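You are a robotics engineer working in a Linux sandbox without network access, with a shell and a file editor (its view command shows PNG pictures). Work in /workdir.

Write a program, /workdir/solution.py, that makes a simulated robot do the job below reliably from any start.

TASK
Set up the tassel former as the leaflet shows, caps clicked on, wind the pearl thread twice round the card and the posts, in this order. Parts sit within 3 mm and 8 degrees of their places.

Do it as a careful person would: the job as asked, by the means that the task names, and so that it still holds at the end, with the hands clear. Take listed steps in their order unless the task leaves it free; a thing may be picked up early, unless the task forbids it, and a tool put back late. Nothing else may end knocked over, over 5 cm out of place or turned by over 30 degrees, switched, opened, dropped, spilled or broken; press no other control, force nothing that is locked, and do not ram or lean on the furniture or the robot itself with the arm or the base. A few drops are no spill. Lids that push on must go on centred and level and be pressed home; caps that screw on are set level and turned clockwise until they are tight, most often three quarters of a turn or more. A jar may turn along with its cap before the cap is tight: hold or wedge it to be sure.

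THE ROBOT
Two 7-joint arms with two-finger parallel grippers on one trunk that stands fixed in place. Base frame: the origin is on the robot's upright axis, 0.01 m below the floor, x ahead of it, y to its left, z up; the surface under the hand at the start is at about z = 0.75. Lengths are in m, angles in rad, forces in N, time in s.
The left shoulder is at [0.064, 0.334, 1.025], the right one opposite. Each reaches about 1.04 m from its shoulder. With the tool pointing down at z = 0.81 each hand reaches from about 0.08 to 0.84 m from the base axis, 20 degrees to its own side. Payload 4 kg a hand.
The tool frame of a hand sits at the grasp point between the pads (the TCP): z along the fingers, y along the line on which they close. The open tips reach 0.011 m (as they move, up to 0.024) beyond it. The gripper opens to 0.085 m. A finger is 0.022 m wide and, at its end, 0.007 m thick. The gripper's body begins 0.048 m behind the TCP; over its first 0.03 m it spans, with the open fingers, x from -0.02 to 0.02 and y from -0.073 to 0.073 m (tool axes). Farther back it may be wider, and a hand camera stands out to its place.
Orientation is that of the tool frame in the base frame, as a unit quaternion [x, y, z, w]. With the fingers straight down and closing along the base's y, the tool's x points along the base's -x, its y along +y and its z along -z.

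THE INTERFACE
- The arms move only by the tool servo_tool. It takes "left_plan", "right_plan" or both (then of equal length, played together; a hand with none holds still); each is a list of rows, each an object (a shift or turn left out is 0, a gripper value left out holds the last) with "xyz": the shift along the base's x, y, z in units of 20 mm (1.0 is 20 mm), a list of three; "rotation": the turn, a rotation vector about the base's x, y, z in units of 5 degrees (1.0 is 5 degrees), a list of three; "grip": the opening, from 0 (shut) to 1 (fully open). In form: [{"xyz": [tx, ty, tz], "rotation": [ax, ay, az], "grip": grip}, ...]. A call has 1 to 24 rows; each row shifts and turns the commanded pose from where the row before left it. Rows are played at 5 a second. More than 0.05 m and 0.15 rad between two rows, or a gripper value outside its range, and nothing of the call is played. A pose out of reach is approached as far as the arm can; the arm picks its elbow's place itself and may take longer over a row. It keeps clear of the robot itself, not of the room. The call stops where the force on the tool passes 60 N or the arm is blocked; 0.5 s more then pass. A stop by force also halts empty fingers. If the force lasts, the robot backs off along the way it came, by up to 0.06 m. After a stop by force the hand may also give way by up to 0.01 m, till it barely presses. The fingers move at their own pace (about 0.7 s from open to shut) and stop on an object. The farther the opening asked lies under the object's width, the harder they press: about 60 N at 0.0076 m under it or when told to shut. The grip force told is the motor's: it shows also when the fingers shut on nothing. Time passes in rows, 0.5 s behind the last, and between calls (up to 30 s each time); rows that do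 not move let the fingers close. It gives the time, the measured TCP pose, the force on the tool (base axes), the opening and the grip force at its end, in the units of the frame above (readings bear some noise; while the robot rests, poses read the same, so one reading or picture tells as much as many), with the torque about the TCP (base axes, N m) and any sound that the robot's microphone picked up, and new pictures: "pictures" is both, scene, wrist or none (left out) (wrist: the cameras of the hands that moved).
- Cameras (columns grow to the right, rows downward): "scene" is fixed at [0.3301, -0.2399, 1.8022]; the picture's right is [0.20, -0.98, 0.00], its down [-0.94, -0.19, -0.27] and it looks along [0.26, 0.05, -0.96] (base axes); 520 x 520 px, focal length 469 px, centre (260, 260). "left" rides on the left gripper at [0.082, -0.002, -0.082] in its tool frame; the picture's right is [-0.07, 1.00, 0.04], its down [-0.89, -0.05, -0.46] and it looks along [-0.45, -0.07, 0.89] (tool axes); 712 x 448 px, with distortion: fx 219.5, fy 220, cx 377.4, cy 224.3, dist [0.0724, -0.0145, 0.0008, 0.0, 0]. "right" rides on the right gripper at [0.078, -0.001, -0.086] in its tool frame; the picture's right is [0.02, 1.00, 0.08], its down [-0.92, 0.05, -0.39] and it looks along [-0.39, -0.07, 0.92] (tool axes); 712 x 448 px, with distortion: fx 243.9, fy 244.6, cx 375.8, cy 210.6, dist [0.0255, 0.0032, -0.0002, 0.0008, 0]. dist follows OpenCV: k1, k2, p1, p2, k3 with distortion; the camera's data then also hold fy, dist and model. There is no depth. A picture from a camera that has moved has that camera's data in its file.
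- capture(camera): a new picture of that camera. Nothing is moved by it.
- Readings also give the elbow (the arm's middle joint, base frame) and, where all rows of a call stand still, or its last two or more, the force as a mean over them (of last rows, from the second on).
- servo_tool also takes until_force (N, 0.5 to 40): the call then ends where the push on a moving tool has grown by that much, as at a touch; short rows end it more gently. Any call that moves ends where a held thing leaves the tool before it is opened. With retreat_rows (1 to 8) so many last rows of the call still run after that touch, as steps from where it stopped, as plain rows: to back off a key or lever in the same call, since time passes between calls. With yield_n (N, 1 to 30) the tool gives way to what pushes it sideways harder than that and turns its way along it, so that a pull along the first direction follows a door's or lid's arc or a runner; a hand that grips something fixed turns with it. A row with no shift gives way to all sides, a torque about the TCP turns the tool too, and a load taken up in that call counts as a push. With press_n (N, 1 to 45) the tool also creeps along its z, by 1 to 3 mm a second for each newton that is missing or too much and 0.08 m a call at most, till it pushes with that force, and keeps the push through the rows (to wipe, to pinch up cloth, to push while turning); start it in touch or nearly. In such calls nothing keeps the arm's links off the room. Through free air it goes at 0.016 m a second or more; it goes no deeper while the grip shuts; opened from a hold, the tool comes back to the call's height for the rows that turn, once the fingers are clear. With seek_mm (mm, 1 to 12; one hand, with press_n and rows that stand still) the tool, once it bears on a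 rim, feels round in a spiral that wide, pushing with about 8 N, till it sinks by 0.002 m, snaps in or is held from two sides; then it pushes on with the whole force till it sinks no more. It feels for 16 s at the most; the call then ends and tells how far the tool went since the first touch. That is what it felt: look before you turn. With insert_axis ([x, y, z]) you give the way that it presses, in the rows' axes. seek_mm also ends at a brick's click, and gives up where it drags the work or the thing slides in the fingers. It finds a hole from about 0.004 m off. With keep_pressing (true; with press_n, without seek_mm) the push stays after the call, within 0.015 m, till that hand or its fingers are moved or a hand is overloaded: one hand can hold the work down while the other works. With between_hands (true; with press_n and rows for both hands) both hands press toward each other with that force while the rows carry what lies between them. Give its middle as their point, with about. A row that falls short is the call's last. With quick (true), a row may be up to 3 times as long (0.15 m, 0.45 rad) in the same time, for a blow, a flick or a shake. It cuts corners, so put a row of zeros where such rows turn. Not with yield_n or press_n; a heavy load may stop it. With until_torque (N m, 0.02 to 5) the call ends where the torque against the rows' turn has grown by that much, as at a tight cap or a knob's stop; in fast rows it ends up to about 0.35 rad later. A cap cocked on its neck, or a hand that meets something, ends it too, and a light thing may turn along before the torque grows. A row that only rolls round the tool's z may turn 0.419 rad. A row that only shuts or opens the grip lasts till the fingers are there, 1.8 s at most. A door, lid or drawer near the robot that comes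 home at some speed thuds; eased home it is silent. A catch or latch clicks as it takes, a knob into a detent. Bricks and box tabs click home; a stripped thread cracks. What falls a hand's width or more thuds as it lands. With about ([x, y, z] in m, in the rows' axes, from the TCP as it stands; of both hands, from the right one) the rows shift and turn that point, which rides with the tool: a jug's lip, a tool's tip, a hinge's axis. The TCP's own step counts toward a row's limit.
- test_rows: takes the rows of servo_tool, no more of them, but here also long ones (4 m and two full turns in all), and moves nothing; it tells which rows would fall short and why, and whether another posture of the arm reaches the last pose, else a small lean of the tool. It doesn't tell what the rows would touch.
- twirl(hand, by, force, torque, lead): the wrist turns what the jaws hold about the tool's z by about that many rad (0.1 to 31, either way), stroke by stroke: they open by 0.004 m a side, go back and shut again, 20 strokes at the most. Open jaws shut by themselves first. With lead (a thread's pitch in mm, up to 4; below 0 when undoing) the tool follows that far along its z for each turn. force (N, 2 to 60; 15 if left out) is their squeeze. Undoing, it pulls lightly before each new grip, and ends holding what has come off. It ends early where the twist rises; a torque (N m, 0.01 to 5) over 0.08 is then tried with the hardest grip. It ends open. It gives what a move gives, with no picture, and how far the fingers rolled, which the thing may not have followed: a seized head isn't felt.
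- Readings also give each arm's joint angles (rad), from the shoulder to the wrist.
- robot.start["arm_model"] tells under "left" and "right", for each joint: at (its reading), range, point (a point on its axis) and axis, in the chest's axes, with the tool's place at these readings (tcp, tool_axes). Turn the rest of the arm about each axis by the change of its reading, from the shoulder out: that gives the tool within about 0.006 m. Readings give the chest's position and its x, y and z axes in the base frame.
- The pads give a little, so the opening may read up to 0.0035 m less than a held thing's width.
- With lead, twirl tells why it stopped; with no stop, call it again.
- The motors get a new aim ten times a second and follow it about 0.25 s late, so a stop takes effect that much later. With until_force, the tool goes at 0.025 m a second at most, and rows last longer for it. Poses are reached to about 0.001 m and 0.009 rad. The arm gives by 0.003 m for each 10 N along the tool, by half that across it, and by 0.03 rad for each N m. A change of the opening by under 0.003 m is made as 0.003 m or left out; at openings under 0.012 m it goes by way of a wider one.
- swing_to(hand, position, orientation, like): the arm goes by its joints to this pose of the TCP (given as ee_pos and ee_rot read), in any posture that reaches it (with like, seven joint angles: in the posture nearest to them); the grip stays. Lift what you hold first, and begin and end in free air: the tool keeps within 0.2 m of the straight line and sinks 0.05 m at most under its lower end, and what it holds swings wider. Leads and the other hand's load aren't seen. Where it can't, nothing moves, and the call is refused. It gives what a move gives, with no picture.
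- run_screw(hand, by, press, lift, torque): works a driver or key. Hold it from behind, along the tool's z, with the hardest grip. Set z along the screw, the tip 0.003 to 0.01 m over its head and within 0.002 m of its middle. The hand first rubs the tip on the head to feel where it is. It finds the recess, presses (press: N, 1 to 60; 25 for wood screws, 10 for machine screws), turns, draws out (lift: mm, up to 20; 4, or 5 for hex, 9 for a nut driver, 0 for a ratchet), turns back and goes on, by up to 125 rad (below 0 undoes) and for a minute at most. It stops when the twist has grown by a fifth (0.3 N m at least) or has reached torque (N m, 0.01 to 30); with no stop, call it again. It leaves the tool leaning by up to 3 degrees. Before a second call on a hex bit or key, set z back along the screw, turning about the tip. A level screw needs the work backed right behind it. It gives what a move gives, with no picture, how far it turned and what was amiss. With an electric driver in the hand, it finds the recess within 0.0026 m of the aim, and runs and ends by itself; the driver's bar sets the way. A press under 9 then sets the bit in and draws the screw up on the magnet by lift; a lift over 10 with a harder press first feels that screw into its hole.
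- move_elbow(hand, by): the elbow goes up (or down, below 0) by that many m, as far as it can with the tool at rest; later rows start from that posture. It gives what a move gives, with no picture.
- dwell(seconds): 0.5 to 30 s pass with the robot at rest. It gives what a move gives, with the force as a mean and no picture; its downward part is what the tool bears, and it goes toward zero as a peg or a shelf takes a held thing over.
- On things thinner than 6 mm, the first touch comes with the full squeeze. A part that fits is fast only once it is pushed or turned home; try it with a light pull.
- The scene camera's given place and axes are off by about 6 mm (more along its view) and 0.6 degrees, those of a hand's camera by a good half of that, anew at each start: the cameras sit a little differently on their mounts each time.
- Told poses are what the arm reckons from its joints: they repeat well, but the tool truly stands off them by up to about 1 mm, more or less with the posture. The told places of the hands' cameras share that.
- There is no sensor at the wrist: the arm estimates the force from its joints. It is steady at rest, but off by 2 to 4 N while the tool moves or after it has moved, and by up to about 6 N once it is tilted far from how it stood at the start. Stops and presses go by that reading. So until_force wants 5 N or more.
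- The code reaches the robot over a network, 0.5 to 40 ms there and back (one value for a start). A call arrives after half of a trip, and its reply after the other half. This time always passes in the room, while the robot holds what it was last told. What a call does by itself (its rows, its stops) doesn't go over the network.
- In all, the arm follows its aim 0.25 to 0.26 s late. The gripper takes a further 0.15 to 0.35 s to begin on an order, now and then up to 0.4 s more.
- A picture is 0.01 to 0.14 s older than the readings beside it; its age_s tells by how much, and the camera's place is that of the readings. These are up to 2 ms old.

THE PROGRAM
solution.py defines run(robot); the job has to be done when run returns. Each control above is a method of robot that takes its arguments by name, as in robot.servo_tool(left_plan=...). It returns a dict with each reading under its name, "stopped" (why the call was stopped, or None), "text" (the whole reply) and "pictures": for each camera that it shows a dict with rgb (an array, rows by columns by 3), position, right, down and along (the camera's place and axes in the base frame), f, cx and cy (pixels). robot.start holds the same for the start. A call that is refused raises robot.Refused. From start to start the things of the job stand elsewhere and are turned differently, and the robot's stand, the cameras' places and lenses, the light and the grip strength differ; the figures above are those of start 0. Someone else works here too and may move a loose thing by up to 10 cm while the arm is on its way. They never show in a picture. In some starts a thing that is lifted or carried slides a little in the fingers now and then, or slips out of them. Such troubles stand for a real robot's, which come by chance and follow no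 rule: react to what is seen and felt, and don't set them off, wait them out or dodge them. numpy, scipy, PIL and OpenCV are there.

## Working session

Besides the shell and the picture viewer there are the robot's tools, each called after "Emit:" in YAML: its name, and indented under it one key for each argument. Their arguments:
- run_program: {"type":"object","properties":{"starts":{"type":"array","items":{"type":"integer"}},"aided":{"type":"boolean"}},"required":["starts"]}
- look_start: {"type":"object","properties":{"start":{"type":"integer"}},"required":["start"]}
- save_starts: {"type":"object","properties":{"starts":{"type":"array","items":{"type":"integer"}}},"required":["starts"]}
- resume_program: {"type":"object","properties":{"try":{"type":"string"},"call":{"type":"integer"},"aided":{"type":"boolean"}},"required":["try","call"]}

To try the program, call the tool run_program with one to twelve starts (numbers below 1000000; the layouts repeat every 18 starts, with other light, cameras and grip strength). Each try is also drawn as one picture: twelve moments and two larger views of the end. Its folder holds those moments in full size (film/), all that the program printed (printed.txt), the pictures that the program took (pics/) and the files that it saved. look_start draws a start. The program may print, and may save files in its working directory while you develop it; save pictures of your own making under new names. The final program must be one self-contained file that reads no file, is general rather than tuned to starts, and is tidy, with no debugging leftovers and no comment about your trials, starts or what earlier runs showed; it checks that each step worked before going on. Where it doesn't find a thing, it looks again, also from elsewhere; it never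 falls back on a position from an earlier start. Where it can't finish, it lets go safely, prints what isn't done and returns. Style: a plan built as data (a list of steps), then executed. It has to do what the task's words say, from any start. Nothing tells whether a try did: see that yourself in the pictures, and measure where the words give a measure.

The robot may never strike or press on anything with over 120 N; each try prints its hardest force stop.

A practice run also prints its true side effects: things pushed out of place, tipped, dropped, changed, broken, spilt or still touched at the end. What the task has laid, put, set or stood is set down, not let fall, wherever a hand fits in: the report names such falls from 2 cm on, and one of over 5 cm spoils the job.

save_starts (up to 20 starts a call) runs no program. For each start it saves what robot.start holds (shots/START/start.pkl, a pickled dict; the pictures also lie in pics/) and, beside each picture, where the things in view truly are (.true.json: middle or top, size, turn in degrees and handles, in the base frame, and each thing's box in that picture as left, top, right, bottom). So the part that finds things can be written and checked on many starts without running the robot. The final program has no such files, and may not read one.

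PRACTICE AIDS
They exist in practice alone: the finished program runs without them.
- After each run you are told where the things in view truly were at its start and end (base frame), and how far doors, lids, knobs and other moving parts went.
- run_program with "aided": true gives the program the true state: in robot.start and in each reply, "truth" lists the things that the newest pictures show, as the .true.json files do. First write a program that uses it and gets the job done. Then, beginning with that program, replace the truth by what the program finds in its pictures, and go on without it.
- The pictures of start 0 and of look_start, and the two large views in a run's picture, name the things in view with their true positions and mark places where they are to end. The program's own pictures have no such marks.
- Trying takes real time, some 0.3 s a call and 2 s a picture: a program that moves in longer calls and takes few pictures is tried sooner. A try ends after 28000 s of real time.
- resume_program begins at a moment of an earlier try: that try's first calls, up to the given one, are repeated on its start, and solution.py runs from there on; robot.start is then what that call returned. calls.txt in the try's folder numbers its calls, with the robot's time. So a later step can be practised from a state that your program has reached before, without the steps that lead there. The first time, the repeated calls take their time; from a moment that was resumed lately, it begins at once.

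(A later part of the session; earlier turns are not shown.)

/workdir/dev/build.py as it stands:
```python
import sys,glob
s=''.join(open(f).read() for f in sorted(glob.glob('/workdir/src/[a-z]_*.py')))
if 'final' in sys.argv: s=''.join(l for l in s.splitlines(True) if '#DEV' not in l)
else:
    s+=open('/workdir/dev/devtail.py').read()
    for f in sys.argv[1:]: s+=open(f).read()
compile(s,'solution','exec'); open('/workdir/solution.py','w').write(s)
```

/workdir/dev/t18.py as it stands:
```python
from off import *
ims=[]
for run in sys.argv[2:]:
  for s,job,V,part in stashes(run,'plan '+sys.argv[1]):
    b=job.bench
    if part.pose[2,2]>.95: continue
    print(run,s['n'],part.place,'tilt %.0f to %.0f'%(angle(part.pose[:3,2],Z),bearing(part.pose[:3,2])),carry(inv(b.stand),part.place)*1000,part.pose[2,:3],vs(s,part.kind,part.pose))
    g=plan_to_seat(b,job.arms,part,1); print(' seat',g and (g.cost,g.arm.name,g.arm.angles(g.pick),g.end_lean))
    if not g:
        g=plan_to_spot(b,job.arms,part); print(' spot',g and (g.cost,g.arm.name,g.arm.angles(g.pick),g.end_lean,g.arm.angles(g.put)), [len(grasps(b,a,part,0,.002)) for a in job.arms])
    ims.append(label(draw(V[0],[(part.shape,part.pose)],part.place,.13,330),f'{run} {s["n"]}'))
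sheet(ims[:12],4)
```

View /workdir/runs/020_start1007/film.png

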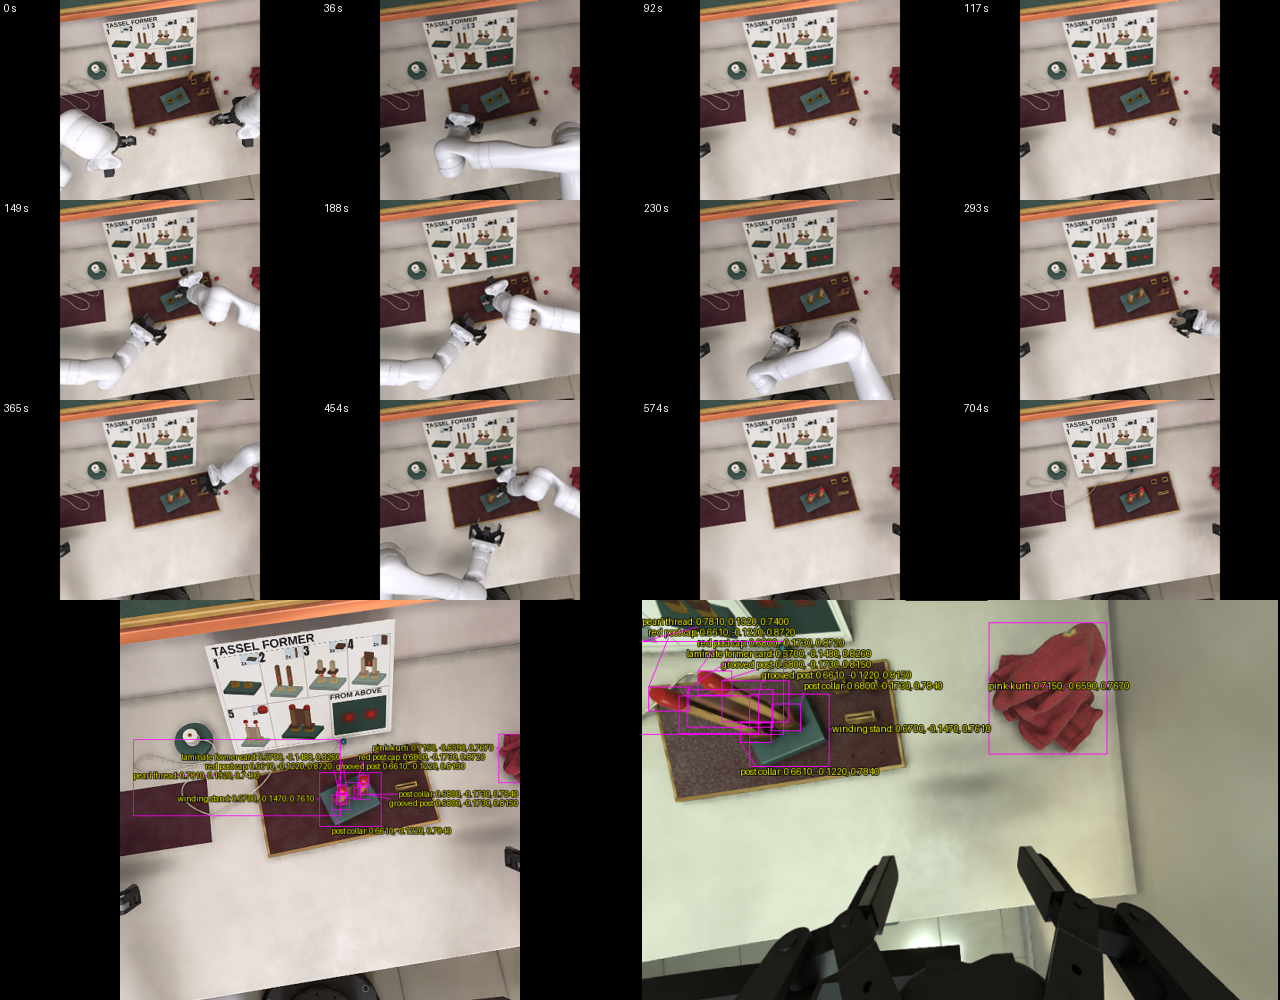

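View /workdir/runs/020_start1008/film.png

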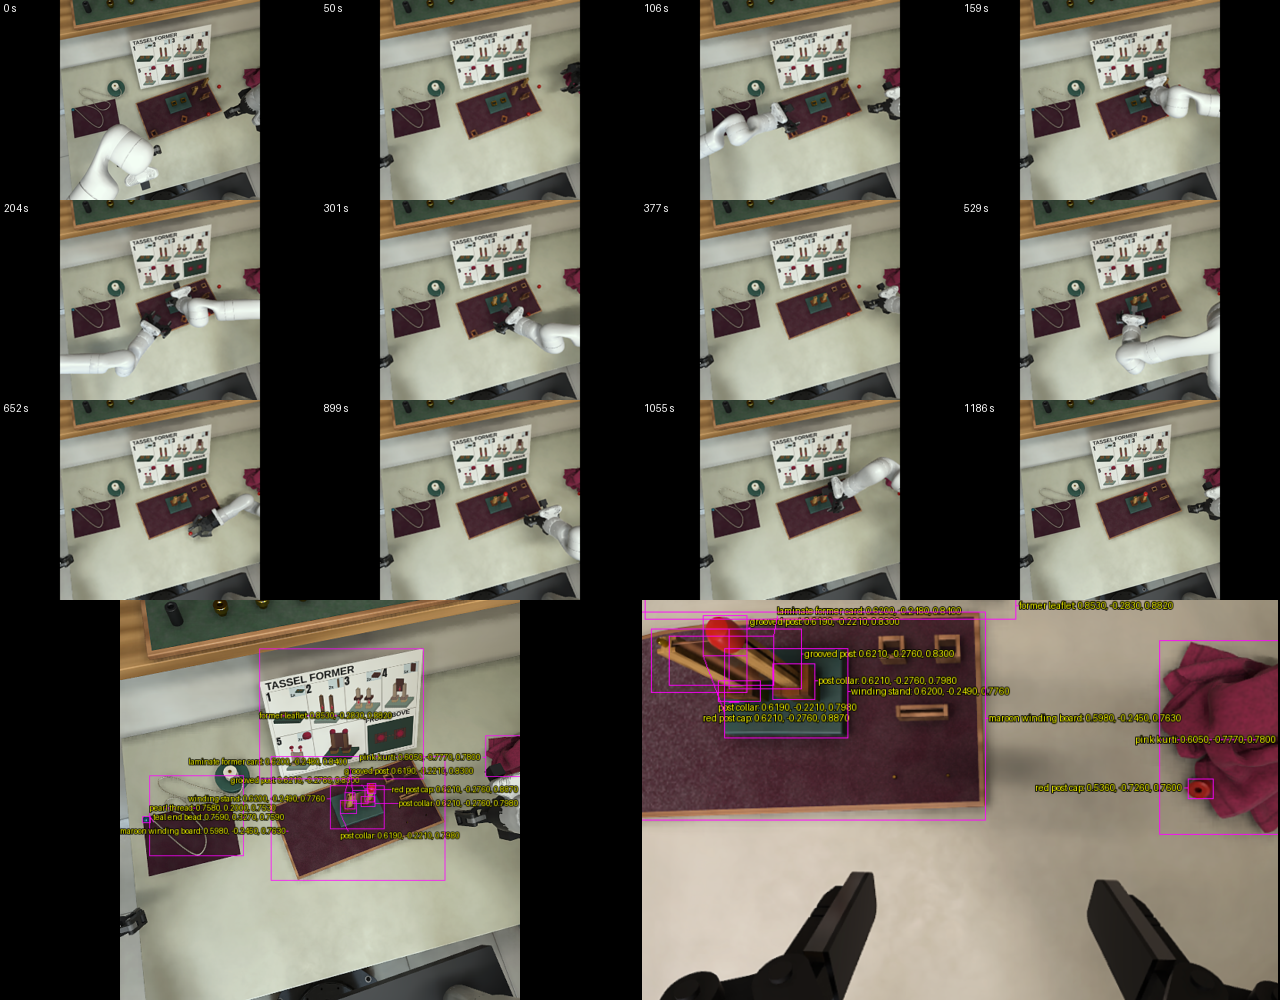

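```bash
cd /workdir/runs; ls 020_start1007 020_start1007/film; ls 020_start1007/pics | tail -22 | tr '\n' ' '; tail -62 020_start1007/calls.txt | cut -c1-200
```

```text
020_start1007:
calls.txt
film
film.png
pics
printed.txt
solution.py

020_start1007/film:
00_0s.png
01_36s.png
02_92s.png
03_117s.png
04_149s.png
05_188s.png
06_230s.png
07_293s.png
08_365s.png
09_454s.png
10_574s.png
11_704s.png
323_right.json 323_right.png 325_right.json 325_right.png 327_right.json 327_right.png 330_right.json 330_right.png 332_right.json 332_right.png 335_right.json 335_right.png 338_right.json 338_right.png 341_right.json 341_right.png 343_right.json 343_right.png 346_right.json 346_right.png 348_right.json 348_right.png 247 570.5 s servo_tool
248 574.2 s servo_tool
249 574.2 s capture
250 578.6 s servo_tool
251 578.6 s capture
252 583.6 s servo_tool
253 583.6 s capture
254 585.9 s servo_tool
255 587.2 s servo_tool
256 588.5 s servo_tool
257 593.8 s servo_tool
258 597.5 s servo_tool
259 600.5 s servo_tool
260 601.6 s servo_tool
261 603.5 s servo_tool
262 605.0 s servo_tool
263 608.5 s servo_tool
264 613.9 s servo_tool
265 613.9 s capture
266 616.5 s servo_tool
267 616.5 s capture
268 621.4 s servo_tool
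269 621.4 s capture
270 623.7 s servo_tool
271 624.8 s servo_tool
272 626.1 s servo_tool
273 629.5 s servo_tool
274 629.5 s capture
275 632.4 s servo_tool
276 633.6 s servo_tool
277 636.9 s servo_tool
278 636.9 s capture
279 639.9 s servo_tool
280 639.9 s capture
281 642.5 s servo_tool
282 642.5 s capture
283 646.9 s servo_tool
284 646.9 s capture
285 651.5 s servo_tool
286 651.5 s capture
287 654.0 s servo_tool
288 658.1 s servo_tool
289 658.1 s capture
290 662.9 s servo_tool
291 662.9 s capture
292 665.3 s servo_tool
293 669.5 s servo_tool
294 669.5 s capture
295 674.1 s servo_tool
296 674.1 s capture
297 677.0 s servo_tool
298 681.2 s servo_tool
299 681.2 s capture
300 685.8 s servo_tool
301 685.8 s capture
302 689.1 s servo_tool
303 693.3 s servo_tool
304 693.3 s capture
305 698.1 s servo_tool
306 698.1 s capture
307 701.0 s servo_tool
308 704.4 s servo_tool
```

```bash
cd /workdir/dev; python3 build.py; grep -l "slipped" ../runs/01[2-9]_*/log.txt | while read f; do grep -q TEST $f || { echo $f; grep -n "slipped" $f | cut -c1-120; }; done
```

```text
../runs/012_start0/log.txt
27:#69 !! left post in its socket: the post slipped out of the fingers
96:#231 !! cap clicked on the right post: the cap slipped out of the fingers
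../runs/012_start5/log.txt
27:#68 !! left post in its socket: the post slipped out of the fingers
../runs/012_start7/log.txt
41:#102 !! collar on the right post: the collar slipped out of the fingers
../runs/013_start18/log.txt
38:#98 !! collar on the right post: the collar slipped out of the fingers
../runs/013_start5/log.txt
38:#93 !! collar on the right post: the collar slipped out of the fingers
58:#143 !! collar on the left post: the collar slipped out of the fingers
107:#251 !! cap clicked on the left post: the cap slipped out of the fingers
../runs/014_start23/log.txt
38:#94 !! collar on the right post: the collar slipped out of the fingers
../runs/014_start41/log.txt
84:#194 !! cap clicked on the right post: the cap slipped out of the fingers
../runs/015_start104/log.txt
66:#154 !! card in the grooves: the card slipped out of the fingers
../runs/015_start36/log.txt
73:#172 !! card in the grooves: the card slipped out of the fingers
../runs/015_start41/log.txt
99:#232 !! cap clicked on the left post: the cap slipped out of the fingers
108:#256 !! cap clicked on the left post: the cap slipped out of the fingers
../runs/016_start36/log.txt
84:#200 !! cap clicked on the right post: the cap slipped out of the fingers
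../runs/018_start116/log.txt
39:#93 !! collar on the right post: the collar slipped out of the fingers
61:#145 !! collar on the left post: the collar slipped out of the fingers
```

Emit:
run_program:
  starts: [1007,1008,132,133,134,135,136,137,138,139,140,141]
  aided: true

```text
start 1007: the program ran to its end; ended at 727 s after 317 calls; force stops 0; side effects: none; picture: runs/021_start1007/film.png
truly, at the start (base frame, m): grooved post middle [0.773, -0.236, 0.801], turned 112.0 degrees; post collar middle [0.521, -0.017, 0.741], turned 61.0 degrees; grooved post middle [0.761, -0.316, 0.801], turned 96.0 degrees; post collar middle [0.539, -0.325, 0.741], turned -34.0 degrees; laminate former card middle [0.69, -0.294, 0.782], turned -84.0 degrees; red post cap middle [0.684, -0.417, 0.744], turned -123.0 degrees; red post cap middle [0.764, -0.382, 0.744], turned 176.0 degrees; pearl thread middle [0.777, 0.331, 0.739]; card top [0.661, -0.122, 0.817], turned 110.0 degrees; winding stand middle [0.67, -0.148, 0.761], turned -70.0 degrees; maroon winding board middle [0.677, -0.139, 0.748], turned -84.0 degrees
truly, at the end (base frame, m): grooved post middle [0.661, -0.122, 0.816], turned 110.0 degrees; post collar middle [0.661, -0.122, 0.784], turned 110.0 degrees; grooved post middle [0.68, -0.173, 0.816], turned 110.0 degrees; post collar middle [0.68, -0.173, 0.784], turned -70.0 degrees; laminate former card middle [0.67, -0.147, 0.826], turned -69.0 degrees; red post cap middle [0.68, -0.172, 0.872], turned -61.0 degrees; red post cap middle [0.661, -0.122, 0.872], turned -67.0 degrees; pearl thread middle [0.729, -0.027, 0.769]; card top [0.661, -0.122, 0.817], turned 110.0 degrees; teal end bead middle [0.649, -0.248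, 0.753], turned 111.0 degrees; pink kurti middle [0.715, -0.659, 0.767], its own corners (two of the hem, then the upper outer ends) [[0.706, -0.58, 0.737], [0.718, -0.652, 0.737], [0.62, -0.713, 0.737], [0.789, -0.6, 0.737]], the middle of its top edge [0.697, -0.744, 0.74], 20% lying open; winding stand middle [0.67, -0.148, 0.761], turned -70.0 degrees
thread wound twice round the finished former: the bead slipped out of the fingers
The former is set up and the thread is wound twice round it.

start 1008: the program ran to its end; ended at 397 s after 160 calls; force stops 0; side effects: none; picture: runs/021_start1008/film.png
truly, at the start (base frame, m): grooved post middle [0.647, -0.35, 0.815], turned 81.0 degrees; post collar middle [0.522, -0.25, 0.764], turned 148.0 degrees; grooved post middle [0.676, -0.425, 0.815], turned 94.0 degrees; post collar middle [0.496, -0.068, 0.764], turned -169.0 degrees; laminate former card middle [0.606, -0.401, 0.796], turned -86.0 degrees; red post cap middle [0.508, -0.388, 0.767], turned 145.0 degrees; red post cap middle [0.648, -0.517, 0.758], turned 19.0 degrees; pearl thread middle [0.758, 0.2, 0.753]; card top [0.619, -0.221, 0.831], turned 92.0 degrees; winding stand middle [0.62, -0.249, 0.776], turned -88.0 degrees; maroon winding board middle [0.598, -0.245, 0.763], turned -86.0 degrees
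truly, at the end (base frame, m): grooved post middle [0.622, -0.275, 0.83], turned 92.0 degrees; post collar middle [0.522, -0.248, 0.764], turned 148.0 degrees; grooved post middle [0.737, -0.364, 0.756], turned -5.0 degrees; post collar middle [0.495, -0.067, 0.764], turned -169.0 degrees; laminate former card middle [0.608, -0.399, 0.796], turned -86.0 degrees; red post cap middle [0.509, -0.387, 0.767], turned 146.0 degrees; red post cap middle [0.648, -0.517, 0.758], turned 19.0 degrees; pearl thread middle [0.758, 0.2, 0.753]; card top [0.62, -0.22, 0.831], turned 92.0 degrees; winding stand middle [0.621, -0.247, 0.776], turned -88.0 degrees; maroon winding board middle [0.599, -0.243, 0.763], turned -86.0 degrees; teal end bead middle [0.759, 0.327, 0.759], turned 110.0 degrees; pink kurti middle [0.605, -0.777, 0.781], its own corners (two of the hem, then the upper outer ends) [[0.605, -0.697, 0.751], [0.609, -0.77, 0.751], [0.504, -0.82, 0.751], [0.685, -0.726, 0.751]], the middle of its top edge [0.578, -0.859, 0.755], 20% lying open; former leaflet middle [0.853, -0.283, 0.882], turned -93.0 degrees
left post in its socket: the post slipped out of the fingers
left post in its socket: the post slipped out of the fingers
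left post in its socket: the fingers cannot get at the post
left post in its socket: the fingers cannot get at the post
left post in its socket: the fingers cannot get at the post
left post in its socket: the fingers cannot get at the post
Not done: left post in its socket; collar on the right post; collar on the left post; card in the grooves; cap clicked on the right post; cap clicked on the left post; thread wound twice round the finished former

start 132: the program ran to its end; ended at 645 s after 272 calls; force stops 0; side effects: none; picture: runs/021_start132/film.png
truly, at the start (base frame, m): grooved post middle [0.704, -0.286, 0.806], turned 74.0 degrees; post collar middle [0.678, 0.093, 0.751], turned 139.0 degrees; grooved post middle [0.727, -0.344, 0.806], turned 89.0 degrees; post collar middle [0.53, -0.288, 0.75], turned -67.0 degrees; laminate former card middle [0.658, -0.312, 0.787], turned -91.0 degrees; red post cap middle [0.595, -0.183, 0.757], turned 62.0 degrees; red post cap middle [0.686, -0.405, 0.748], turned 171.0 degrees; pearl thread middle [0.726, 0.164, 0.743]; card top [0.688, -0.124, 0.823], turned 88.0 degrees; maroon winding board middle [0.665, -0.151, 0.752], turned -91.0 degrees; winding stand middle [0.687, -0.152, 0.766], turned -92.0 degrees; pink kurti middle [0.671, -0.685, 0.771], its own corners (two of the hem, then the upper outer ends) [[0.668, -0.605, 0.741], [0.675, -0.678, 0.74], [0.571, -0.732, 0.74], [0.749, -0.632, 0.74]], the middle of its top edge [0.646, -0.768, 0.744], 20% lying open
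truly, at the end (base frame, m): grooved post middle [0.686, -0.18, 0.822], turned 88.0 degrees; post collar middle [0.685, -0.181, 0.789], turned 87.0 degrees; grooved post middle [0.688, -0.124, 0.822], turned 88.0 degrees; post collar middle [0.688, -0.124, 0.789], turned -93.0 degrees; laminate former card middle [0.686, -0.152, 0.833], turned -92.0 degrees; red post cap middle [0.686, -0.18, 0.88], turned 127.0 degrees; red post cap middle [0.688, -0.125, 0.881], turned 165.0 degrees; pearl thread middle [0.731, -0.045, 0.776]; card top [0.688, -0.124, 0.823], turned 88.0 degrees; teal end bead middle [0.645, -0.256, 0.757], turned -67.0 degrees; pink kurti middle [0.671, -0.685, 0.771], its own corners (two of the hem, then the upper outer ends) [[0.668, -0.605, 0.741], [0.675, -0.678, 0.74], [0.571, -0.732, 0.74], [0.749, -0.632, 0.74]], the middle of its top edge [0.646, -0.768, 0.744], 20% lying open; maroon winding board middle [0.665, -0.151, 0.752], turned -91.0 degrees; winding stand middle [0.687, -0.152, 0.766], turned -92.0 degrees
The former is set up and the thread is wound twice round it.

start 133: the program ran to its end; ended at 652 s after 274 calls; force stops 0; side effects: none; picture: runs/021_start133/film.png
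truly, at the start (base frame, m): grooved post middle [0.729, -0.201, 0.811], turned 89.0 degrees; post collar middle [0.571, -0.165, 0.761], turned -65.0 degrees; grooved post middle [0.735, -0.234, 0.811], turned 100.0 degrees; post collar middle [0.58, 0.187, 0.751], turned -98.0 degrees; laminate former card middle [0.661, -0.231, 0.792], turned -91.0 degrees; red post cap middle [0.728, -0.391, 0.754], turned -98.0 degrees; red post cap middle [0.643, -0.355, 0.754], turned -3.0 degrees; pearl thread middle [0.779, 0.29, 0.749]; card top [0.666, -0.064, 0.828], turned 95.0 degrees; winding stand middle [0.669, -0.092, 0.772], turned -85.0 degrees; maroon winding board middle [0.666, -0.074, 0.759], turned -91.0 degrees; teal end bead middle [0.601, 0.337, 0.755], turned 128.0 degrees
truly, at the end (base frame, m): grooved post middle [0.667, -0.064, 0.826], turned 94.0 degrees; post collar middle [0.667, -0.064, 0.794], turned -85.0 degrees; grooved post middle [0.671, -0.119, 0.826], turned 95.0 degrees; post collar middle [0.671, -0.119, 0.794], turned -85.0 degrees; laminate former card middle [0.669, -0.092, 0.837], turned -86.0 degrees; red post cap middle [0.667, -0.065, 0.884], turned -16.0 degrees; red post cap middle [0.671, -0.119, 0.884], turned 65.0 degrees; pearl thread middle [0.728, 0.011, 0.778]; card top [0.667, -0.064, 0.828], turned 95.0 degrees; pink kurti middle [0.727, -0.63, 0.777], its own corners (two of the hem, then the upper outer ends) [[0.717, -0.552, 0.747], [0.73, -0.623, 0.747], [0.632, -0.686, 0.747], [0.8, -0.571, 0.747]], the middle of its top edge [0.71, -0.716, 0.751], 20% lying open; teal end bead middle [0.626, -0.191, 0.763], turned -8.0 degrees
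The former is set up and the thread is wound twice round it.

start 134: the program ran to its end; ended at 697 s after 294 calls; force stops 0; side effects: none; picture: runs/021_start134/film.png
truly, at the start (base frame, m): grooved post middle [0.708, -0.287, 0.816], turned 89.0 degrees; post collar middle [0.576, 0.066, 0.762], turned -109.0 degrees; grooved post middle [0.711, -0.351, 0.816], turned 92.0 degrees; post collar middle [0.511, -0.232, 0.76], turned -75.0 degrees; laminate former card middle [0.637, -0.323, 0.796], turned -88.0 degrees; red post cap middle [0.526, -0.348, 0.765], turned 157.0 degrees; red post cap middle [0.527, -0.142, 0.765], turned -152.0 degrees; pearl thread middle [0.727, 0.211, 0.751]; card top [0.625, -0.129, 0.833], turned 94.0 degrees; winding stand middle [0.626, -0.159, 0.774], turned -86.0 degrees; maroon winding board middle [0.634, -0.156, 0.76], turned -88.0 degrees; pink kurti middle [0.674, -0.688, 0.778], its own corners (two of the hem, then the upper outer ends) [[0.667, -0.609, 0.748], [0.678, -0.681, 0.747], [0.578, -0.741, 0.747], [0.749, -0.63, 0.747]], the middle of its top edge [0.655, -0.773, 0.751], 20% lying open; teal end bead middle [0.632, 0.257, 0.756], turned 30.0 degrees
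truly, at the end (base frame, m): grooved post middle [0.628, -0.188, 0.832], turned 94.0 degrees; post collar middle [0.628, -0.188, 0.798], turned -87.0 degrees; grooved post middle [0.625, -0.13, 0.832], turned 94.0 degrees; post collar middle [0.625, -0.13, 0.798], turned -87.0 degrees; laminate former card middle [0.626, -0.159, 0.843], turned -87.0 degrees; red post cap middle [0.628, -0.187, 0.893], turned 173.0 degrees; red post cap middle [0.625, -0.13, 0.893], turned -83.0 degrees; pearl thread middle [0.685, -0.055, 0.781]; card top [0.625, -0.129, 0.833], turned 94.0 degrees; teal end bead middle [0.597, -0.266, 0.765], turned -6.0 degrees; pink kurti middle [0.674, -0.688, 0.778], its own corners (two of the hem, then the upper outer ends) [[0.667, -0.609, 0.748], [0.678, -0.681, 0.747], [0.578, -0.741, 0.747], [0.749, -0.63, 0.747]], the middle of its top edge [0.655, -0.773, 0.751], 20% lying open; winding stand middle [0.626, -0.159, 0.774], turned -86.0 degrees; maroon winding board middle [0.634, -0.156, 0.76], turned -88.0 degrees
The former is set up and the thread is wound twice round it.

start 135: the program ran to its end; ended at 785 s after 323 calls; force stops 0; side effects: none; picture: runs/021_start135/film.png
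truly, at the start (base frame, m): grooved post middle [0.699, -0.367, 0.803], turned 92.0 degrees; post collar middle [0.573, 0.049, 0.74], turned 78.0 degrees; grooved post middle [0.701, -0.431, 0.803], turned 92.0 degrees; post collar middle [0.493, -0.194, 0.746], turned 8.0 degrees; laminate former card middle [0.628, -0.401, 0.783], turned -88.0 degrees; red post cap middle [0.561, -0.488, 0.743], turned 156.0 degrees; red post cap middle [0.498, -0.331, 0.743], turned -2.0 degrees; pearl thread middle [0.682, 0.109, 0.739]; card top [0.614, -0.216, 0.82], turned 102.0 degrees; black spacer middle [0.739, 0.042, 1.397], turned -88.0 degrees; brass bush middle [0.74, -0.018, 1.392], turned -88.0 degrees; teal end bead middle [0.533, 0.159, 0.742], turned 145.0 degrees; brass bush middle [0.742, -0.073, 1.392], turned -88.0 degrees; brass bush middle [0.743, -0.128, 1.392], turned -88.0 degrees; winding stand middle [0.62, -0.245, 0.762], turned -78.0 degrees; blue drive wheel middle [0.827, 0.024, 1.408], turned -88.0 degrees
truly, at the end (base frame, m): grooved post middle [0.626, -0.273, 0.819], turned 102.0 degrees; post collar middle [0.626, -0.273, 0.785], turned 102.0 degrees; grooved post middle [0.614, -0.217, 0.819], turned 102.0 degrees; post collar middle [0.614, -0.217, 0.785], turned -78.0 degrees; laminate former card middle [0.62, -0.245, 0.83], turned -79.0 degrees; red post cap middle [0.614, -0.217, 0.879], turned -156.0 degrees; red post cap middle [0.626, -0.273, 0.879], turned 41.0 degrees; pearl thread middle [0.666, -0.136, 0.768]; card top [0.614, -0.216, 0.82], turned 102.0 degrees; teal end bead middle [0.562, -0.344, 0.752], turned -169.0 degrees; winding stand middle [0.62, -0.245, 0.762], turned -78.0 degrees; maroon winding board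 middle [0.626, -0.236, 0.748], turned -88.0 degrees; pink kurti middle [0.661, -0.769, 0.766], its own corners (two of the hem, then the upper outer ends) [[0.654, -0.69, 0.736], [0.664, -0.762, 0.735], [0.564, -0.821, 0.735], [0.736, -0.712, 0.735]], the middle of its top edge [0.64, -0.853, 0.739], 20% lying open
cap clicked on the left post: the cap is no longer under the hand
The former is set up and the thread is wound twice round it.

start 136: the program ran to its end; ended at 791 s after 331 calls; force stops 0; side effects: none; picture: runs/021_start136/film.png
truly, at the start (base frame, m): grooved post middle [0.674, -0.28, 0.818], turned 87.0 degrees; post collar middle [0.514, -0.087, 0.765], turned 91.0 degrees; grooved post middle [0.651, -0.337, 0.818], turned 85.0 degrees; post collar middle [0.532, -0.202, 0.765], turned 154.0 degrees; laminate former card middle [0.601, -0.308, 0.798], turned -93.0 degrees; red post cap middle [0.493, -0.262, 0.768], turned 125.0 degrees; red post cap middle [0.516, -0.411, 0.758], turned -171.0 degrees; pearl thread middle [0.733, 0.293, 0.755]; card top [0.624, -0.099, 0.835], turned 73.0 degrees; winding stand middle [0.615, -0.127, 0.777], turned -107.0 degrees; maroon winding board middle [0.613, -0.145, 0.763], turned -93.0 degrees; pink kurti middle [0.603, -0.678, 0.781], its own corners (two of the hem, then the upper outer ends) [[0.603, -0.599, 0.751], [0.607, -0.671, 0.751], [0.502, -0.722, 0.75], [0.683, -0.628, 0.75]], the middle of its top edge [0.576, -0.761, 0.754], 20% lying open; reel holder middle [0.811, 0.198, 0.772], turned -107.0 degrees; teal end bead middle [0.703, 0.358, 0.759], turned 114.0 degrees
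truly, at the end (base frame, m): grooved post middle [0.623, -0.099, 0.833], turned 73.0 degrees; post collar middle [0.606, -0.153, 0.8], turned 73.0 degrees; grooved post middle [0.607, -0.154, 0.834], turned 73.0 degrees; post collar middle [0.624, -0.099, 0.8], turned 73.0 degrees; laminate former card middle [0.615, -0.126, 0.845], turned -107.0 degrees; red post cap middle [0.607, -0.153, 0.894], turned -180.0 degrees; red post cap middle [0.623, -0.099, 0.893], turned -166.0 degrees; pearl thread middle [0.655, -0.029, 0.787]; card top [0.624, -0.099, 0.835], turned 73.0 degrees; pink kurti middle [0.603, -0.678, 0.781], its own corners (two of the hem, then the upper outer ends) [[0.603, -0.599, 0.751], [0.607, -0.671, 0.751], [0.502, -0.722, 0.75], [0.683, -0.628, 0.75]], the middle of its top edge [0.576, -0.761, 0.754], 20% lying open; teal end bead middle [0.584, -0.228, 0.767], turned 174.0 degrees; maroon winding board middle [0.613, -0.145, 0.763], turned -93.0 degrees; winding stand middle [0.615, -0.127, 0.777], turned -107.0 degrees; reel holder middle [0.811, 0.198, 0.772], turned -107.0 degrees
cap clicked on the left post: the cap is no longer under the hand
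The former is set up and the thread is wound twice round it.

start 137: the program ran to its end; ended at 734 s after 315 calls; force stops 0; side effects: none; picture: runs/021_start137/film.png
truly, at the start (base frame, m): grooved post middle [0.755, -0.217, 0.799], turned 95.0 degrees; post collar middle [0.595, 0.005, 0.748], turned -7.0 degrees; grooved post middle [0.751, -0.302, 0.799], turned 89.0 degrees; post collar middle [0.55, -0.1, 0.738], turned 159.0 degrees; laminate former card middle [0.682, -0.27, 0.78], turned -91.0 degrees; red post cap middle [0.599, -0.303, 0.751], turned 81.0 degrees; red post cap middle [0.711, -0.399, 0.741], turned 48.0 degrees; pearl thread middle [0.745, 0.311, 0.738]; card top [0.701, -0.078, 0.816], turned 103.0 degrees; winding stand middle [0.708, -0.105, 0.759], turned -77.0 degrees; maroon winding board middle [0.689, -0.111, 0.746], turned -91.0 degrees; pink kurti middle [0.695, -0.644, 0.764], its own corners (two of the hem, then the upper outer ends) [[0.693, -0.565, 0.734], [0.699, -0.637, 0.734], [0.596, -0.691, 0.734], [0.774, -0.591, 0.734]], the middle of its top edge [0.671, -0.728, 0.738], 20% lying open
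truly, at the end (base frame, m): grooved post middle [0.715, -0.132, 0.815], turned 103.0 degrees; post collar middle [0.702, -0.078, 0.782], turned -77.0 degrees; grooved post middle [0.701, -0.078, 0.815], turned 103.0 degrees; post collar middle [0.714, -0.133, 0.782], turned -76.0 degrees; laminate former card middle [0.708, -0.105, 0.826], turned -76.0 degrees; red post cap middle [0.715, -0.132, 0.873], turned 136.0 degrees; red post cap middle [0.702, -0.078, 0.873], turned 89.0 degrees; pearl thread middle [0.735, 0.023, 0.769]; card top [0.702, -0.078, 0.816], turned 103.0 degrees; pink kurti middle [0.695, -0.644, 0.764], its own corners (two of the hem, then the upper outer ends) [[0.693, -0.565, 0.734], [0.699, -0.637, 0.734], [0.596, -0.691, 0.734], [0.774, -0.591, 0.734]], the middle of its top edge [0.671, -0.728, 0.738], 20% lying open; teal end bead middle [0.684, -0.205, 0.75], turned -153.0 degrees
collar on the right post: the collar slipped out of the fingers
The former is set up and the thread is wound twice round it.

start 138: the program ran to its end; ended at 651 s after 286 calls; force stops 0; side effects: none; picture: runs/021_start138/film.png
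truly, at the start (base frame, m): grooved post middle [0.767, -0.304, 0.806], turned 84.0 degrees; post collar middle [0.663, 0.121, 0.743], turned -15.0 degrees; grooved post middle [0.761, -0.368, 0.806], turned 84.0 degrees; post collar middle [0.621, -0.155, 0.753], turned -46.0 degrees; laminate former card middle [0.693, -0.329, 0.786], turned -96.0 degrees; red post cap middle [0.751, -0.425, 0.746], turned 146.0 degrees; red post cap middle [0.629, -0.328, 0.756], turned -111.0 degrees; pearl thread middle [0.927, 0.275, 0.74]; card top [0.719, -0.158, 0.823], turned 86.0 degrees; winding stand middle [0.717, -0.187, 0.764], turned -94.0 degrees; maroon winding board middle [0.713, -0.165, 0.751], turned -96.0 degrees
truly, at the end (base frame, m): grooved post middle [0.714, -0.216, 0.822], turned 86.0 degrees; post collar middle [0.719, -0.158, 0.788], turned -94.0 degrees; grooved post middle [0.719, -0.159, 0.822], turned 86.0 degrees; post collar middle [0.714, -0.216, 0.788], turned -95.0 degrees; laminate former card middle [0.716, -0.187, 0.833], turned -94.0 degrees; red post cap middle [0.719, -0.159, 0.882], turned 157.0 degrees; red post cap middle [0.715, -0.216, 0.882], turned -57.0 degrees; pearl thread middle [0.789, -0.079, 0.772]; card top [0.719, -0.158, 0.823], turned 86.0 degrees; teal end bead middle [0.664, -0.279, 0.755], turned -173.0 degrees; pink kurti middle [0.677, -0.698, 0.769], its own corners (two of the hem, then the upper outer ends) [[0.68, -0.618, 0.738], [0.681, -0.691, 0.738], [0.574, -0.736, 0.738], [0.759, -0.651, 0.738]], the middle of its top edge [0.645, -0.779, 0.742], 20% lying open; winding stand middle [0.717, -0.187, 0.764], turned -94.0 degrees
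The former is set up and the thread is wound twice round it.

start 139: the program ran to its end; ended at 795 s after 347 calls; force stops 0; side effects: none; picture: runs/021_start139/film.png
truly, at the start (base frame, m): grooved post middle [0.76, -0.289, 0.816], turned 92.0 degrees; post collar middle [0.549, -0.053, 0.758], turned 48.0 degrees; grooved post middle [0.738, -0.36, 0.816], turned 93.0 degrees; post collar middle [0.59, -0.201, 0.762], turned 51.0 degrees; laminate former card middle [0.69, -0.324, 0.796], turned -88.0 degrees; red post cap middle [0.663, -0.268, 0.765], turned -108.0 degrees; red post cap middle [0.562, -0.308, 0.756], turned -57.0 degrees; pearl thread middle [0.813, 0.227, 0.751]; card top [0.672, -0.117, 0.833], turned 99.0 degrees; winding stand middle [0.677, -0.146, 0.774], turned -81.0 degrees; maroon winding board middle [0.688, -0.16, 0.76], turned -88.0 degrees; teal end bead middle [0.663, 0.279, 0.756], turned 108.0 degrees
truly, at the end (base frame, m): grooved post middle [0.682, -0.174, 0.831], turned 100.0 degrees; post collar middle [0.672, -0.118, 0.798], turned -81.0 degrees; grooved post middle [0.672, -0.118, 0.831], turned 99.0 degrees; post collar middle [0.681, -0.175, 0.798], turned 99.0 degrees; laminate former card middle [0.677, -0.146, 0.842], turned -81.0 degrees; red post cap middle [0.682, -0.174, 0.891], turned -106.0 degrees; red post cap middle [0.672, -0.118, 0.891], turned -46.0 degrees; pearl thread middle [0.74, -0.049, 0.781]; card top [0.672, -0.117, 0.833], turned 99.0 degrees; teal end bead middle [0.629, -0.259, 0.765], turned -110.0 degrees; pink kurti middle [0.724, -0.692, 0.779], its own corners (two of the hem, then the upper outer ends) [[0.717, -0.613, 0.748], [0.727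, -0.685, 0.748], [0.627, -0.744, 0.748], [0.799, -0.635, 0.748]], the middle of its top edge [0.703, -0.777, 0.752], 20% lying open; winding stand middle [0.677, -0.146, 0.774], turned -81.0 degrees; maroon winding board middle [0.688, -0.16, 0.76], turned -88.0 degrees
right post in its socket: the post slipped out of the fingers
The former is set up and the thread is wound twice round it.

start 140: the program ran to its end; ended at 780 s after 338 calls; force stops 0; side effects: none; picture: runs/021_start140/film.png
truly, at the start (base frame, m): grooved post middle [0.681, -0.345, 0.809], turned 92.0 degrees; post collar middle [0.565, -0.015, 0.758], turned -175.0 degrees; grooved post middle [0.694, -0.412, 0.809], turned 84.0 degrees; post collar middle [0.581, 0.072, 0.748], turned -63.0 degrees; laminate former card middle [0.628, -0.374, 0.79], turned -96.0 degrees; red post cap middle [0.531, -0.463, 0.751], turned 135.0 degrees; red post cap middle [0.506, -0.152, 0.751], turned 145.0 degrees; pearl thread middle [0.786, 0.216, 0.748]; card top [0.668, -0.176, 0.826], turned 90.0 degrees; maroon winding board middle [0.649, -0.216, 0.756], turned -96.0 degrees; winding stand middle [0.668, -0.204, 0.769], turned -90.0 degrees
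truly, at the end (base frame, m): grooved post middle [0.668, -0.232, 0.824], turned 90.0 degrees; post collar middle [0.669, -0.177, 0.792], turned 90.0 degrees; grooved post middle [0.668, -0.176, 0.824], turned 90.0 degrees; post collar middle [0.668, -0.233, 0.792], turned -90.0 degrees; laminate former card middle [0.668, -0.204, 0.835], turned -90.0 degrees; red post cap middle [0.668, -0.231, 0.882], turned -148.0 degrees; red post cap middle [0.668, -0.176, 0.882], turned 71.0 degrees; pearl thread middle [0.741, -0.087, 0.776]; card top [0.668, -0.176, 0.826], turned 90.0 degrees; teal end bead middle [0.639, -0.3, 0.76], turned -140.0 degrees; pink kurti middle [0.61, -0.749, 0.774], its own corners (two of the hem, then the upper outer ends) [[0.614, -0.669, 0.744], [0.614, -0.742, 0.744], [0.507, -0.787, 0.744], [0.692, -0.702, 0.744]], the middle of its top edge [0.578, -0.829, 0.747], 20% lying open; maroon winding board middle [0.649, -0.216, 0.756], turned -96.0 degrees; winding stand middle [0.668, -0.204, 0.769], turned -90.0 degrees
The former is set up and the thread is wound twice round it.

start 141: the program ran to its end; ended at 736 s after 329 calls; force stops 0; side effects: none; picture: runs/021_start141/film.png
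truly, at the start (base frame, m): grooved post middle [0.707, -0.294, 0.797], turned 85.0 degrees; post collar middle [0.567, -0.184, 0.746], turned -21.0 degrees; grooved post middle [0.726, -0.365, 0.797], turned 83.0 degrees; post collar middle [0.596, -0.051, 0.746], turned 117.0 degrees; laminate former card middle [0.661, -0.328, 0.778], turned -97.0 degrees; red post cap middle [0.53, -0.336, 0.74], turned -169.0 degrees; red post cap middle [0.531, -0.266, 0.74], turned -168.0 degrees; pearl thread middle [0.78, 0.222, 0.736]; card top [0.701, -0.159, 0.814], turned 69.0 degrees; winding stand middle [0.691, -0.185, 0.758], turned -111.0 degrees; pink kurti middle [0.64, -0.703, 0.763], its own corners (two of the hem, then the upper outer ends) [[0.645, -0.624, 0.733], [0.645, -0.697, 0.733], [0.537, -0.741, 0.732], [0.723, -0.657, 0.732]], the middle of its top edge [0.608, -0.784, 0.736], 20% lying open; maroon winding board middle [0.682, -0.171, 0.744], turned -97.0 degrees; brass bush middle [0.825, 0.029, 1.389], turned -97.0 degrees; brass bush middle [0.819, -0.026, 1.389], turned -97.0 degrees; black spacer middle [0.832, 0.088, 1.394], turned -97.0 degrees; brass bush middle [0.813, -0.081, 1.389], turned -97.0 degrees
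truly, at the end (base frame, m): grooved post middle [0.682, -0.211, 0.812], turned 69.0 degrees; post collar middle [0.702, -0.159, 0.78], turned -111.0 degrees; grooved post middle [0.701, -0.16, 0.812], turned 70.0 degrees; post collar middle [0.682, -0.211, 0.78], turned 69.0 degrees; laminate former card middle [0.691, -0.186, 0.823], turned -110.0 degrees; red post cap middle [0.701, -0.16, 0.87], turned -138.0 degrees; red post cap middle [0.682, -0.211, 0.87], turned -102.0 degrees; pearl thread middle [0.734, -0.059, 0.768]; card top [0.701, -0.159, 0.814], turned 69.0 degrees; teal end bead middle [0.661, -0.267, 0.748], turned 141.0 degrees; pink kurti middle [0.64, -0.703, 0.763], its own corners (two of the hem, then the upper outer ends) [[0.645, -0.624, 0.733], [0.645, -0.697, 0.733], [0.537, -0.741, 0.732], [0.723, -0.657, 0.732]], the middle of its top edge [0.608, -0.784, 0.736], 20% lying open; winding stand middle [0.692, -0.185, 0.758], turned -111.0 degrees; maroon winding board middle [0.682, -0.171, 0.744], turned -96.0 degrees
cap clicked on the left post: the cap is no longer under the hand
The former is set up and the thread is wound twice round it.
```

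```bash
cd /workdir/dev; sed -n '19,48p' ../runs/021_start1008/log.txt | cut -c1-170; echo; sed -n '10,40p' ../runs/021_start139/log.txt | cut -c1-170; echo; grep -A40 "== thread" ../runs/021_start1007/log.txt | cut -c1-170 | head -24; python3 t18.py post 021_1008 021_139
```

```text
#53  lower [0 0] 6 left 2.6 entry 18.6 [0.14 0.09] [1.60 -0.10 1.60]
#62  register <0.5 -0.1 -1.1 y-0 t0/0> [0.97 0.76]
#62  SEATED post <0.5 -0.5 -0.4 y0 t0/0> [0.10 0.28 0.68] [0.97]
#62 == left post in its socket
#66 inspect post [0.95] <0.4 -0.6 -0.5 y-0 t0/0>
#66  plan True right 0.21 [3.6 30.0 0.07] 30.1 30.7 0
#68  over <0.3 -0.7 -0.5 y-0 t0/0> [0.43]
#70  gap 16.8 16.7 [0.82 0.74 -0.31]
#72    heard/stop None stopped in row 5 (right hand): the held thing left the tool;
#72 !! left post in its socket: the post slipped out of the fingers
#79  register <0.6 0.6 -1.0 y0 t0/0> [0.72 0.70]
#79  SEATED post <-1.6 56.6 1.0 y-1 t2/0> [-0.22 0.50 1.89] [-0.47]
#85 hunt post [0.69 0.65 0.07 0.03 -0.06 -0.08] <0.5 -0.4 -0.5 y1 t0/0>
#89 inspect post [0.95] <0.9 -0.3 -0.7 y-0 t0/0>
#89  plan True right 0.21 [3.7 30.0 0.13] 30.1 30.7 0
#91  over <0.9 -0.1 -0.7 y-0 t0/0> [0.37]
#93  gap 16.8 16.7 [0.16 -0.30 0.08]
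#95    heard/stop None stopped in row 9 (right hand): the held thing left the tool;
#95 !! left post in its socket: the post slipped out of the fingers
#102  register <-0.3 -0.1 -1.2 y0 t0/0> [0.73 0.74]
#102  SEATED post <-3.6 53.2 -2.8 y-1 t0/0> [-1.26 -2.3 -1.76] [-0.33]
#109 hunt post [0.86 0.66 0.33 0.04 0.03 0.01] <0.6 -0.7 -0.1 y0 t90/90>
#114 inspect post [0.86 0.56] <1.1 -0.7 -1.4 y0 t90/90>
#114 !! left post in its socket: the fingers cannot get at the post
#122  register <-0.2 -0.5 -1.2 y0 t0/0> [0.72 0.66]
#122  SEATED post <-3.5 54.5 -1.6 y1 t2/0> [-1.30 -0.59 -0.47] [-0.29]
#126 inspect post [0.87 0.54] <1.1 -0.6 -0.2 y0 t89/90>
#126 !! left post in its socket: the fingers cannot get at the post
#134  register <0.0 -0.9 -1.2 y0 t0/0> [0.73 0.65]
#134  SEATED post <-3.8 55.8 -1.6 y-1 t1/0> [-1.72 1.10 -0.53] [-0.35]

#35 survey bead [0.94 0.76] <0.2 -0.1 -0.3 y-0 t86/0>
#36 == right post in its socket
#40 inspect post [1.04] <0.2 -0.3 -1.0 y0 t0/0>
#40  plan True right 0.09 [3.0 30.0 0.01] 30.0 31.6 0
#42  over <0.4 0.0 -1.0 y0 t0/0> [0.60]
#44  gap 17.6 17.6 [-0.26 -0.75 -0.45]
#48 watch [-0.09 0.16 0.27] [-50.0 50.0 -0.23] 0.52
#49  register <0.1 0.2 -1.3 y1 t0/0> [0.63 0.74]
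#49  held [2.3 0.62 -5.0] [0.05 -8.7 -0.22] <-2.7 11.4 32.3 y2 t9/14> [0.26 0.54]
#50    heard/stop None stopped in row 3 (right hand): the held thing left the tool;
#50 !! right post in its socket: the post slipped out of the fingers
#56  register <0.1 -0.2 -1.4 y0 t0/0> [0.93 0.85]
#56  SEATED post <-101.8 5.7 67.2 y-73 t2/90> [-0.74 1.49 -0.05] [-0.37]
#60 inspect post [0.98] <0.6 -0.1 -0.4 y-0 t0/0>
#60  plan True right 0.02 [1.92 30.0 0.14] 30.0 31.6 0
#62  over <0.6 -0.0 -0.4 y1 t0/0> [0.37]
#64  gap 17.6 17.6 [-0.03 -0.41 0.17]
#68 watch [-0.09 0.16 0.27] [-49.5 50.1 -0.20] 0.53
#69  register <-0.0 0.3 -1.3 y0 t0/0> [0.64 0.77]
#69  held [-0.33 -0.02 0.46] [-0.01 0.04 0.36] <0.9 -0.2 -0.8 y0 t0/0> [0.36 0.66]
#71  lower [0 0] 6 left 0.03 entry 19.5 [0.38 0.12] [-2.0 0.30 6.3]
#78  register <-0.1 -0.1 -1.3 y0 t0/0> [0.93 0.84]
#78  SEATED post <0.0 0.3 -0.9 y0 t0/0> [0.28 0.08 -0.25] [0.89]
#78 == left post in its socket
#84 hunt post [0.57 0.45 0.22 0.10 -0.08 -0.09] <0.4 0.2 -0.7 y-0 t90/90>
#88 inspect post [0.65 0.42] <0.6 0.6 -0.4 y0 t90/90>
#88  plan False right 4.5 [81.0 30.0 -1.48] 30.3 31.6 0
#91  over <0.3 0.8 -0.1 y0 t90/90> [0.66]
#93  gap 17.6 17.6 [0.25 0.70 0.81]
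#103 inspect post [0.89 0.48] <0.8 0.4 -0.0 y0 t90/90>
#103  plan False right 4.1 [40.1 30.0 -0.82] 30.1 31.6 0

#240 == thread wound twice round the finished former
#245 inspect bead [0.91] <0.1 0.5 -0.6 y0 t89/0>
#245  plan False left 2.4 [63.1 20.0 0.00] 20.0 30.7 0
#247  over <-0.1 0.7 -0.6 y0 t89/0> [0.77]
#249  gap 17.7 16.7 [0.22 -0.19 0.42]
#261 inspect bead [0.94] <-0.3 -0.8 0.9 y0 t89/0>
#261  plan True right 0.96 [88.0 20.0 0.00] 20.0 30.7 0
#265  over <-0.1 -0.4 0.9 y0 t89/0> [0.82]
#267  gap 18.0 16.7 [0.06 -0.43 -0.30]
#270    heard/stop None stopped in row 5 (right hand): the held thing left the tool;
#270 !! thread wound twice round the finished former: the bead slipped out of the fingers
#278 hunt bead [0.93 0.90] <0.1 -0.8 -0.6 y-0 t90/67>
#282 inspect bead [1.01] <0.9 -1.1 -0.4 y-0 t93/67>
#282  plan True right 0.62 [21.0 20.0 0.00] 20.0 30.7 0
#284  over <1.0 -1.0 -0.4 y-0 t93/67> [0.72]
#286  gap 18.0 16.7 [-0.02 -0.48 0.94]
#289  register <0.5 0.7 -0.3 y0 t0/0> [0.44]
#290  wind 20.6 18.0 [1.10 -1.10 0.70]
#291  wind -63.9 18.0 [2.7 -1.50 0.80]
#292  wind -148.5 18.0 [2.6 -1.70 0.90]
#293  wind -259.3 18.0 [3.6 -0.40 0.70]
#294  wind -335.8 18.0 [1.50 -0.50 -0.80]
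#295  wind -420.9 18.0 [2.5 -1.00 -1.40]
#296  wind -503.6 18.0 [1.90 -0.70 1.30]
021_1008 114 [ 0.74 -0.36  0.76] tilt 90 to -95 [ 113.17 -117.81   -2.57] [-1.    0.01  0.  ] [ 1.13 -0.66 -0.75  0.3  89.8  90.  ]
 seat None
 spot None [0, 0]
021_1008 126 [ 0.74 -0.36  0.76] tilt 89 to -95 [ 113.17 -117.39   -2.  ] [-1.    0.02  0.01] [ 1.08 -0.65 -0.17  0.25 89.33 90.  ]
 seat None
 spot None [0, 0]
021_1008 139 [ 0.74 -0.36  0.76] tilt 89 to -95 [ 112.73 -116.98   -2.04] [-1.    0.02  0.01] [ 0.89 -0.64 -0.14  0.23 89.22 90.  ]
 seat None
 spot None [0, 0]
021_1008 151 [ 0.74 -0.36  0.76] tilt 90 to -95 [ 113.18 -117.24   -2.41] [-1.    0.03  0.01] [ 1.08 -0.53 -0.34  0.3  89.69 90.  ]
 seat None
 spot None [0, 0]
021_139 88 [ 0.78 -0.18  0.76] tilt 90 to 81 [ 98.54 -53.45   7.25] [-1.   -0.03 -0.01] [ 0.57  0.62 -0.1   0.02 90.35 90.  ]
 seat None
 spot (np.float64(4.492160711253893), 'right', array([81.02, 30.  , -1.48]), np.float64(30.347450071738535), array([40.  , 30.35,  0.  ])) [0, 0]
021_139 103 [0.71 0.01 0.76] tilt 90 to 40 [ 59.01 143.94   7.29] [-1.   -0.01 -0.  ] [ 0.79  0.37 -0.04  0.14 90.06 90.  ]
 seat None
 spot (np.float64(4.149024794650072), 'right', array([40.14, 30.  , -0.82]), np.float64(30.064236196442494), array([40.  , 30.06,  0.  ])) [0, 0]
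021_139 117 [0.68 0.01 0.76] tilt 90 to 40 [ 30.25 149.11   6.98] [-1.   -0.01 -0.  ] [ 0.59 -0.26 -0.35 -0.14 90.12 90.  ]
 seat None
 spot (np.float64(4.157842475014383), 'right', array([39.86, 30.  , -0.55]), np.float64(30.11820554288704), array([40.  , 30.12,  0.  ])) [0, 2]
021_139 132 [0.65 0.   0.76] tilt 90 to 40 [  1.21 152.82   7.25] [-1.   -0.01 -0.  ] [ 0.33 -0.38 -0.09 -0.17 90.11 90.  ]
 seat (np.float64(4.180533537235816), 'left', array([ 39.83, -15.  ,  -0.45]), np.float64(75.10550170997283))
```

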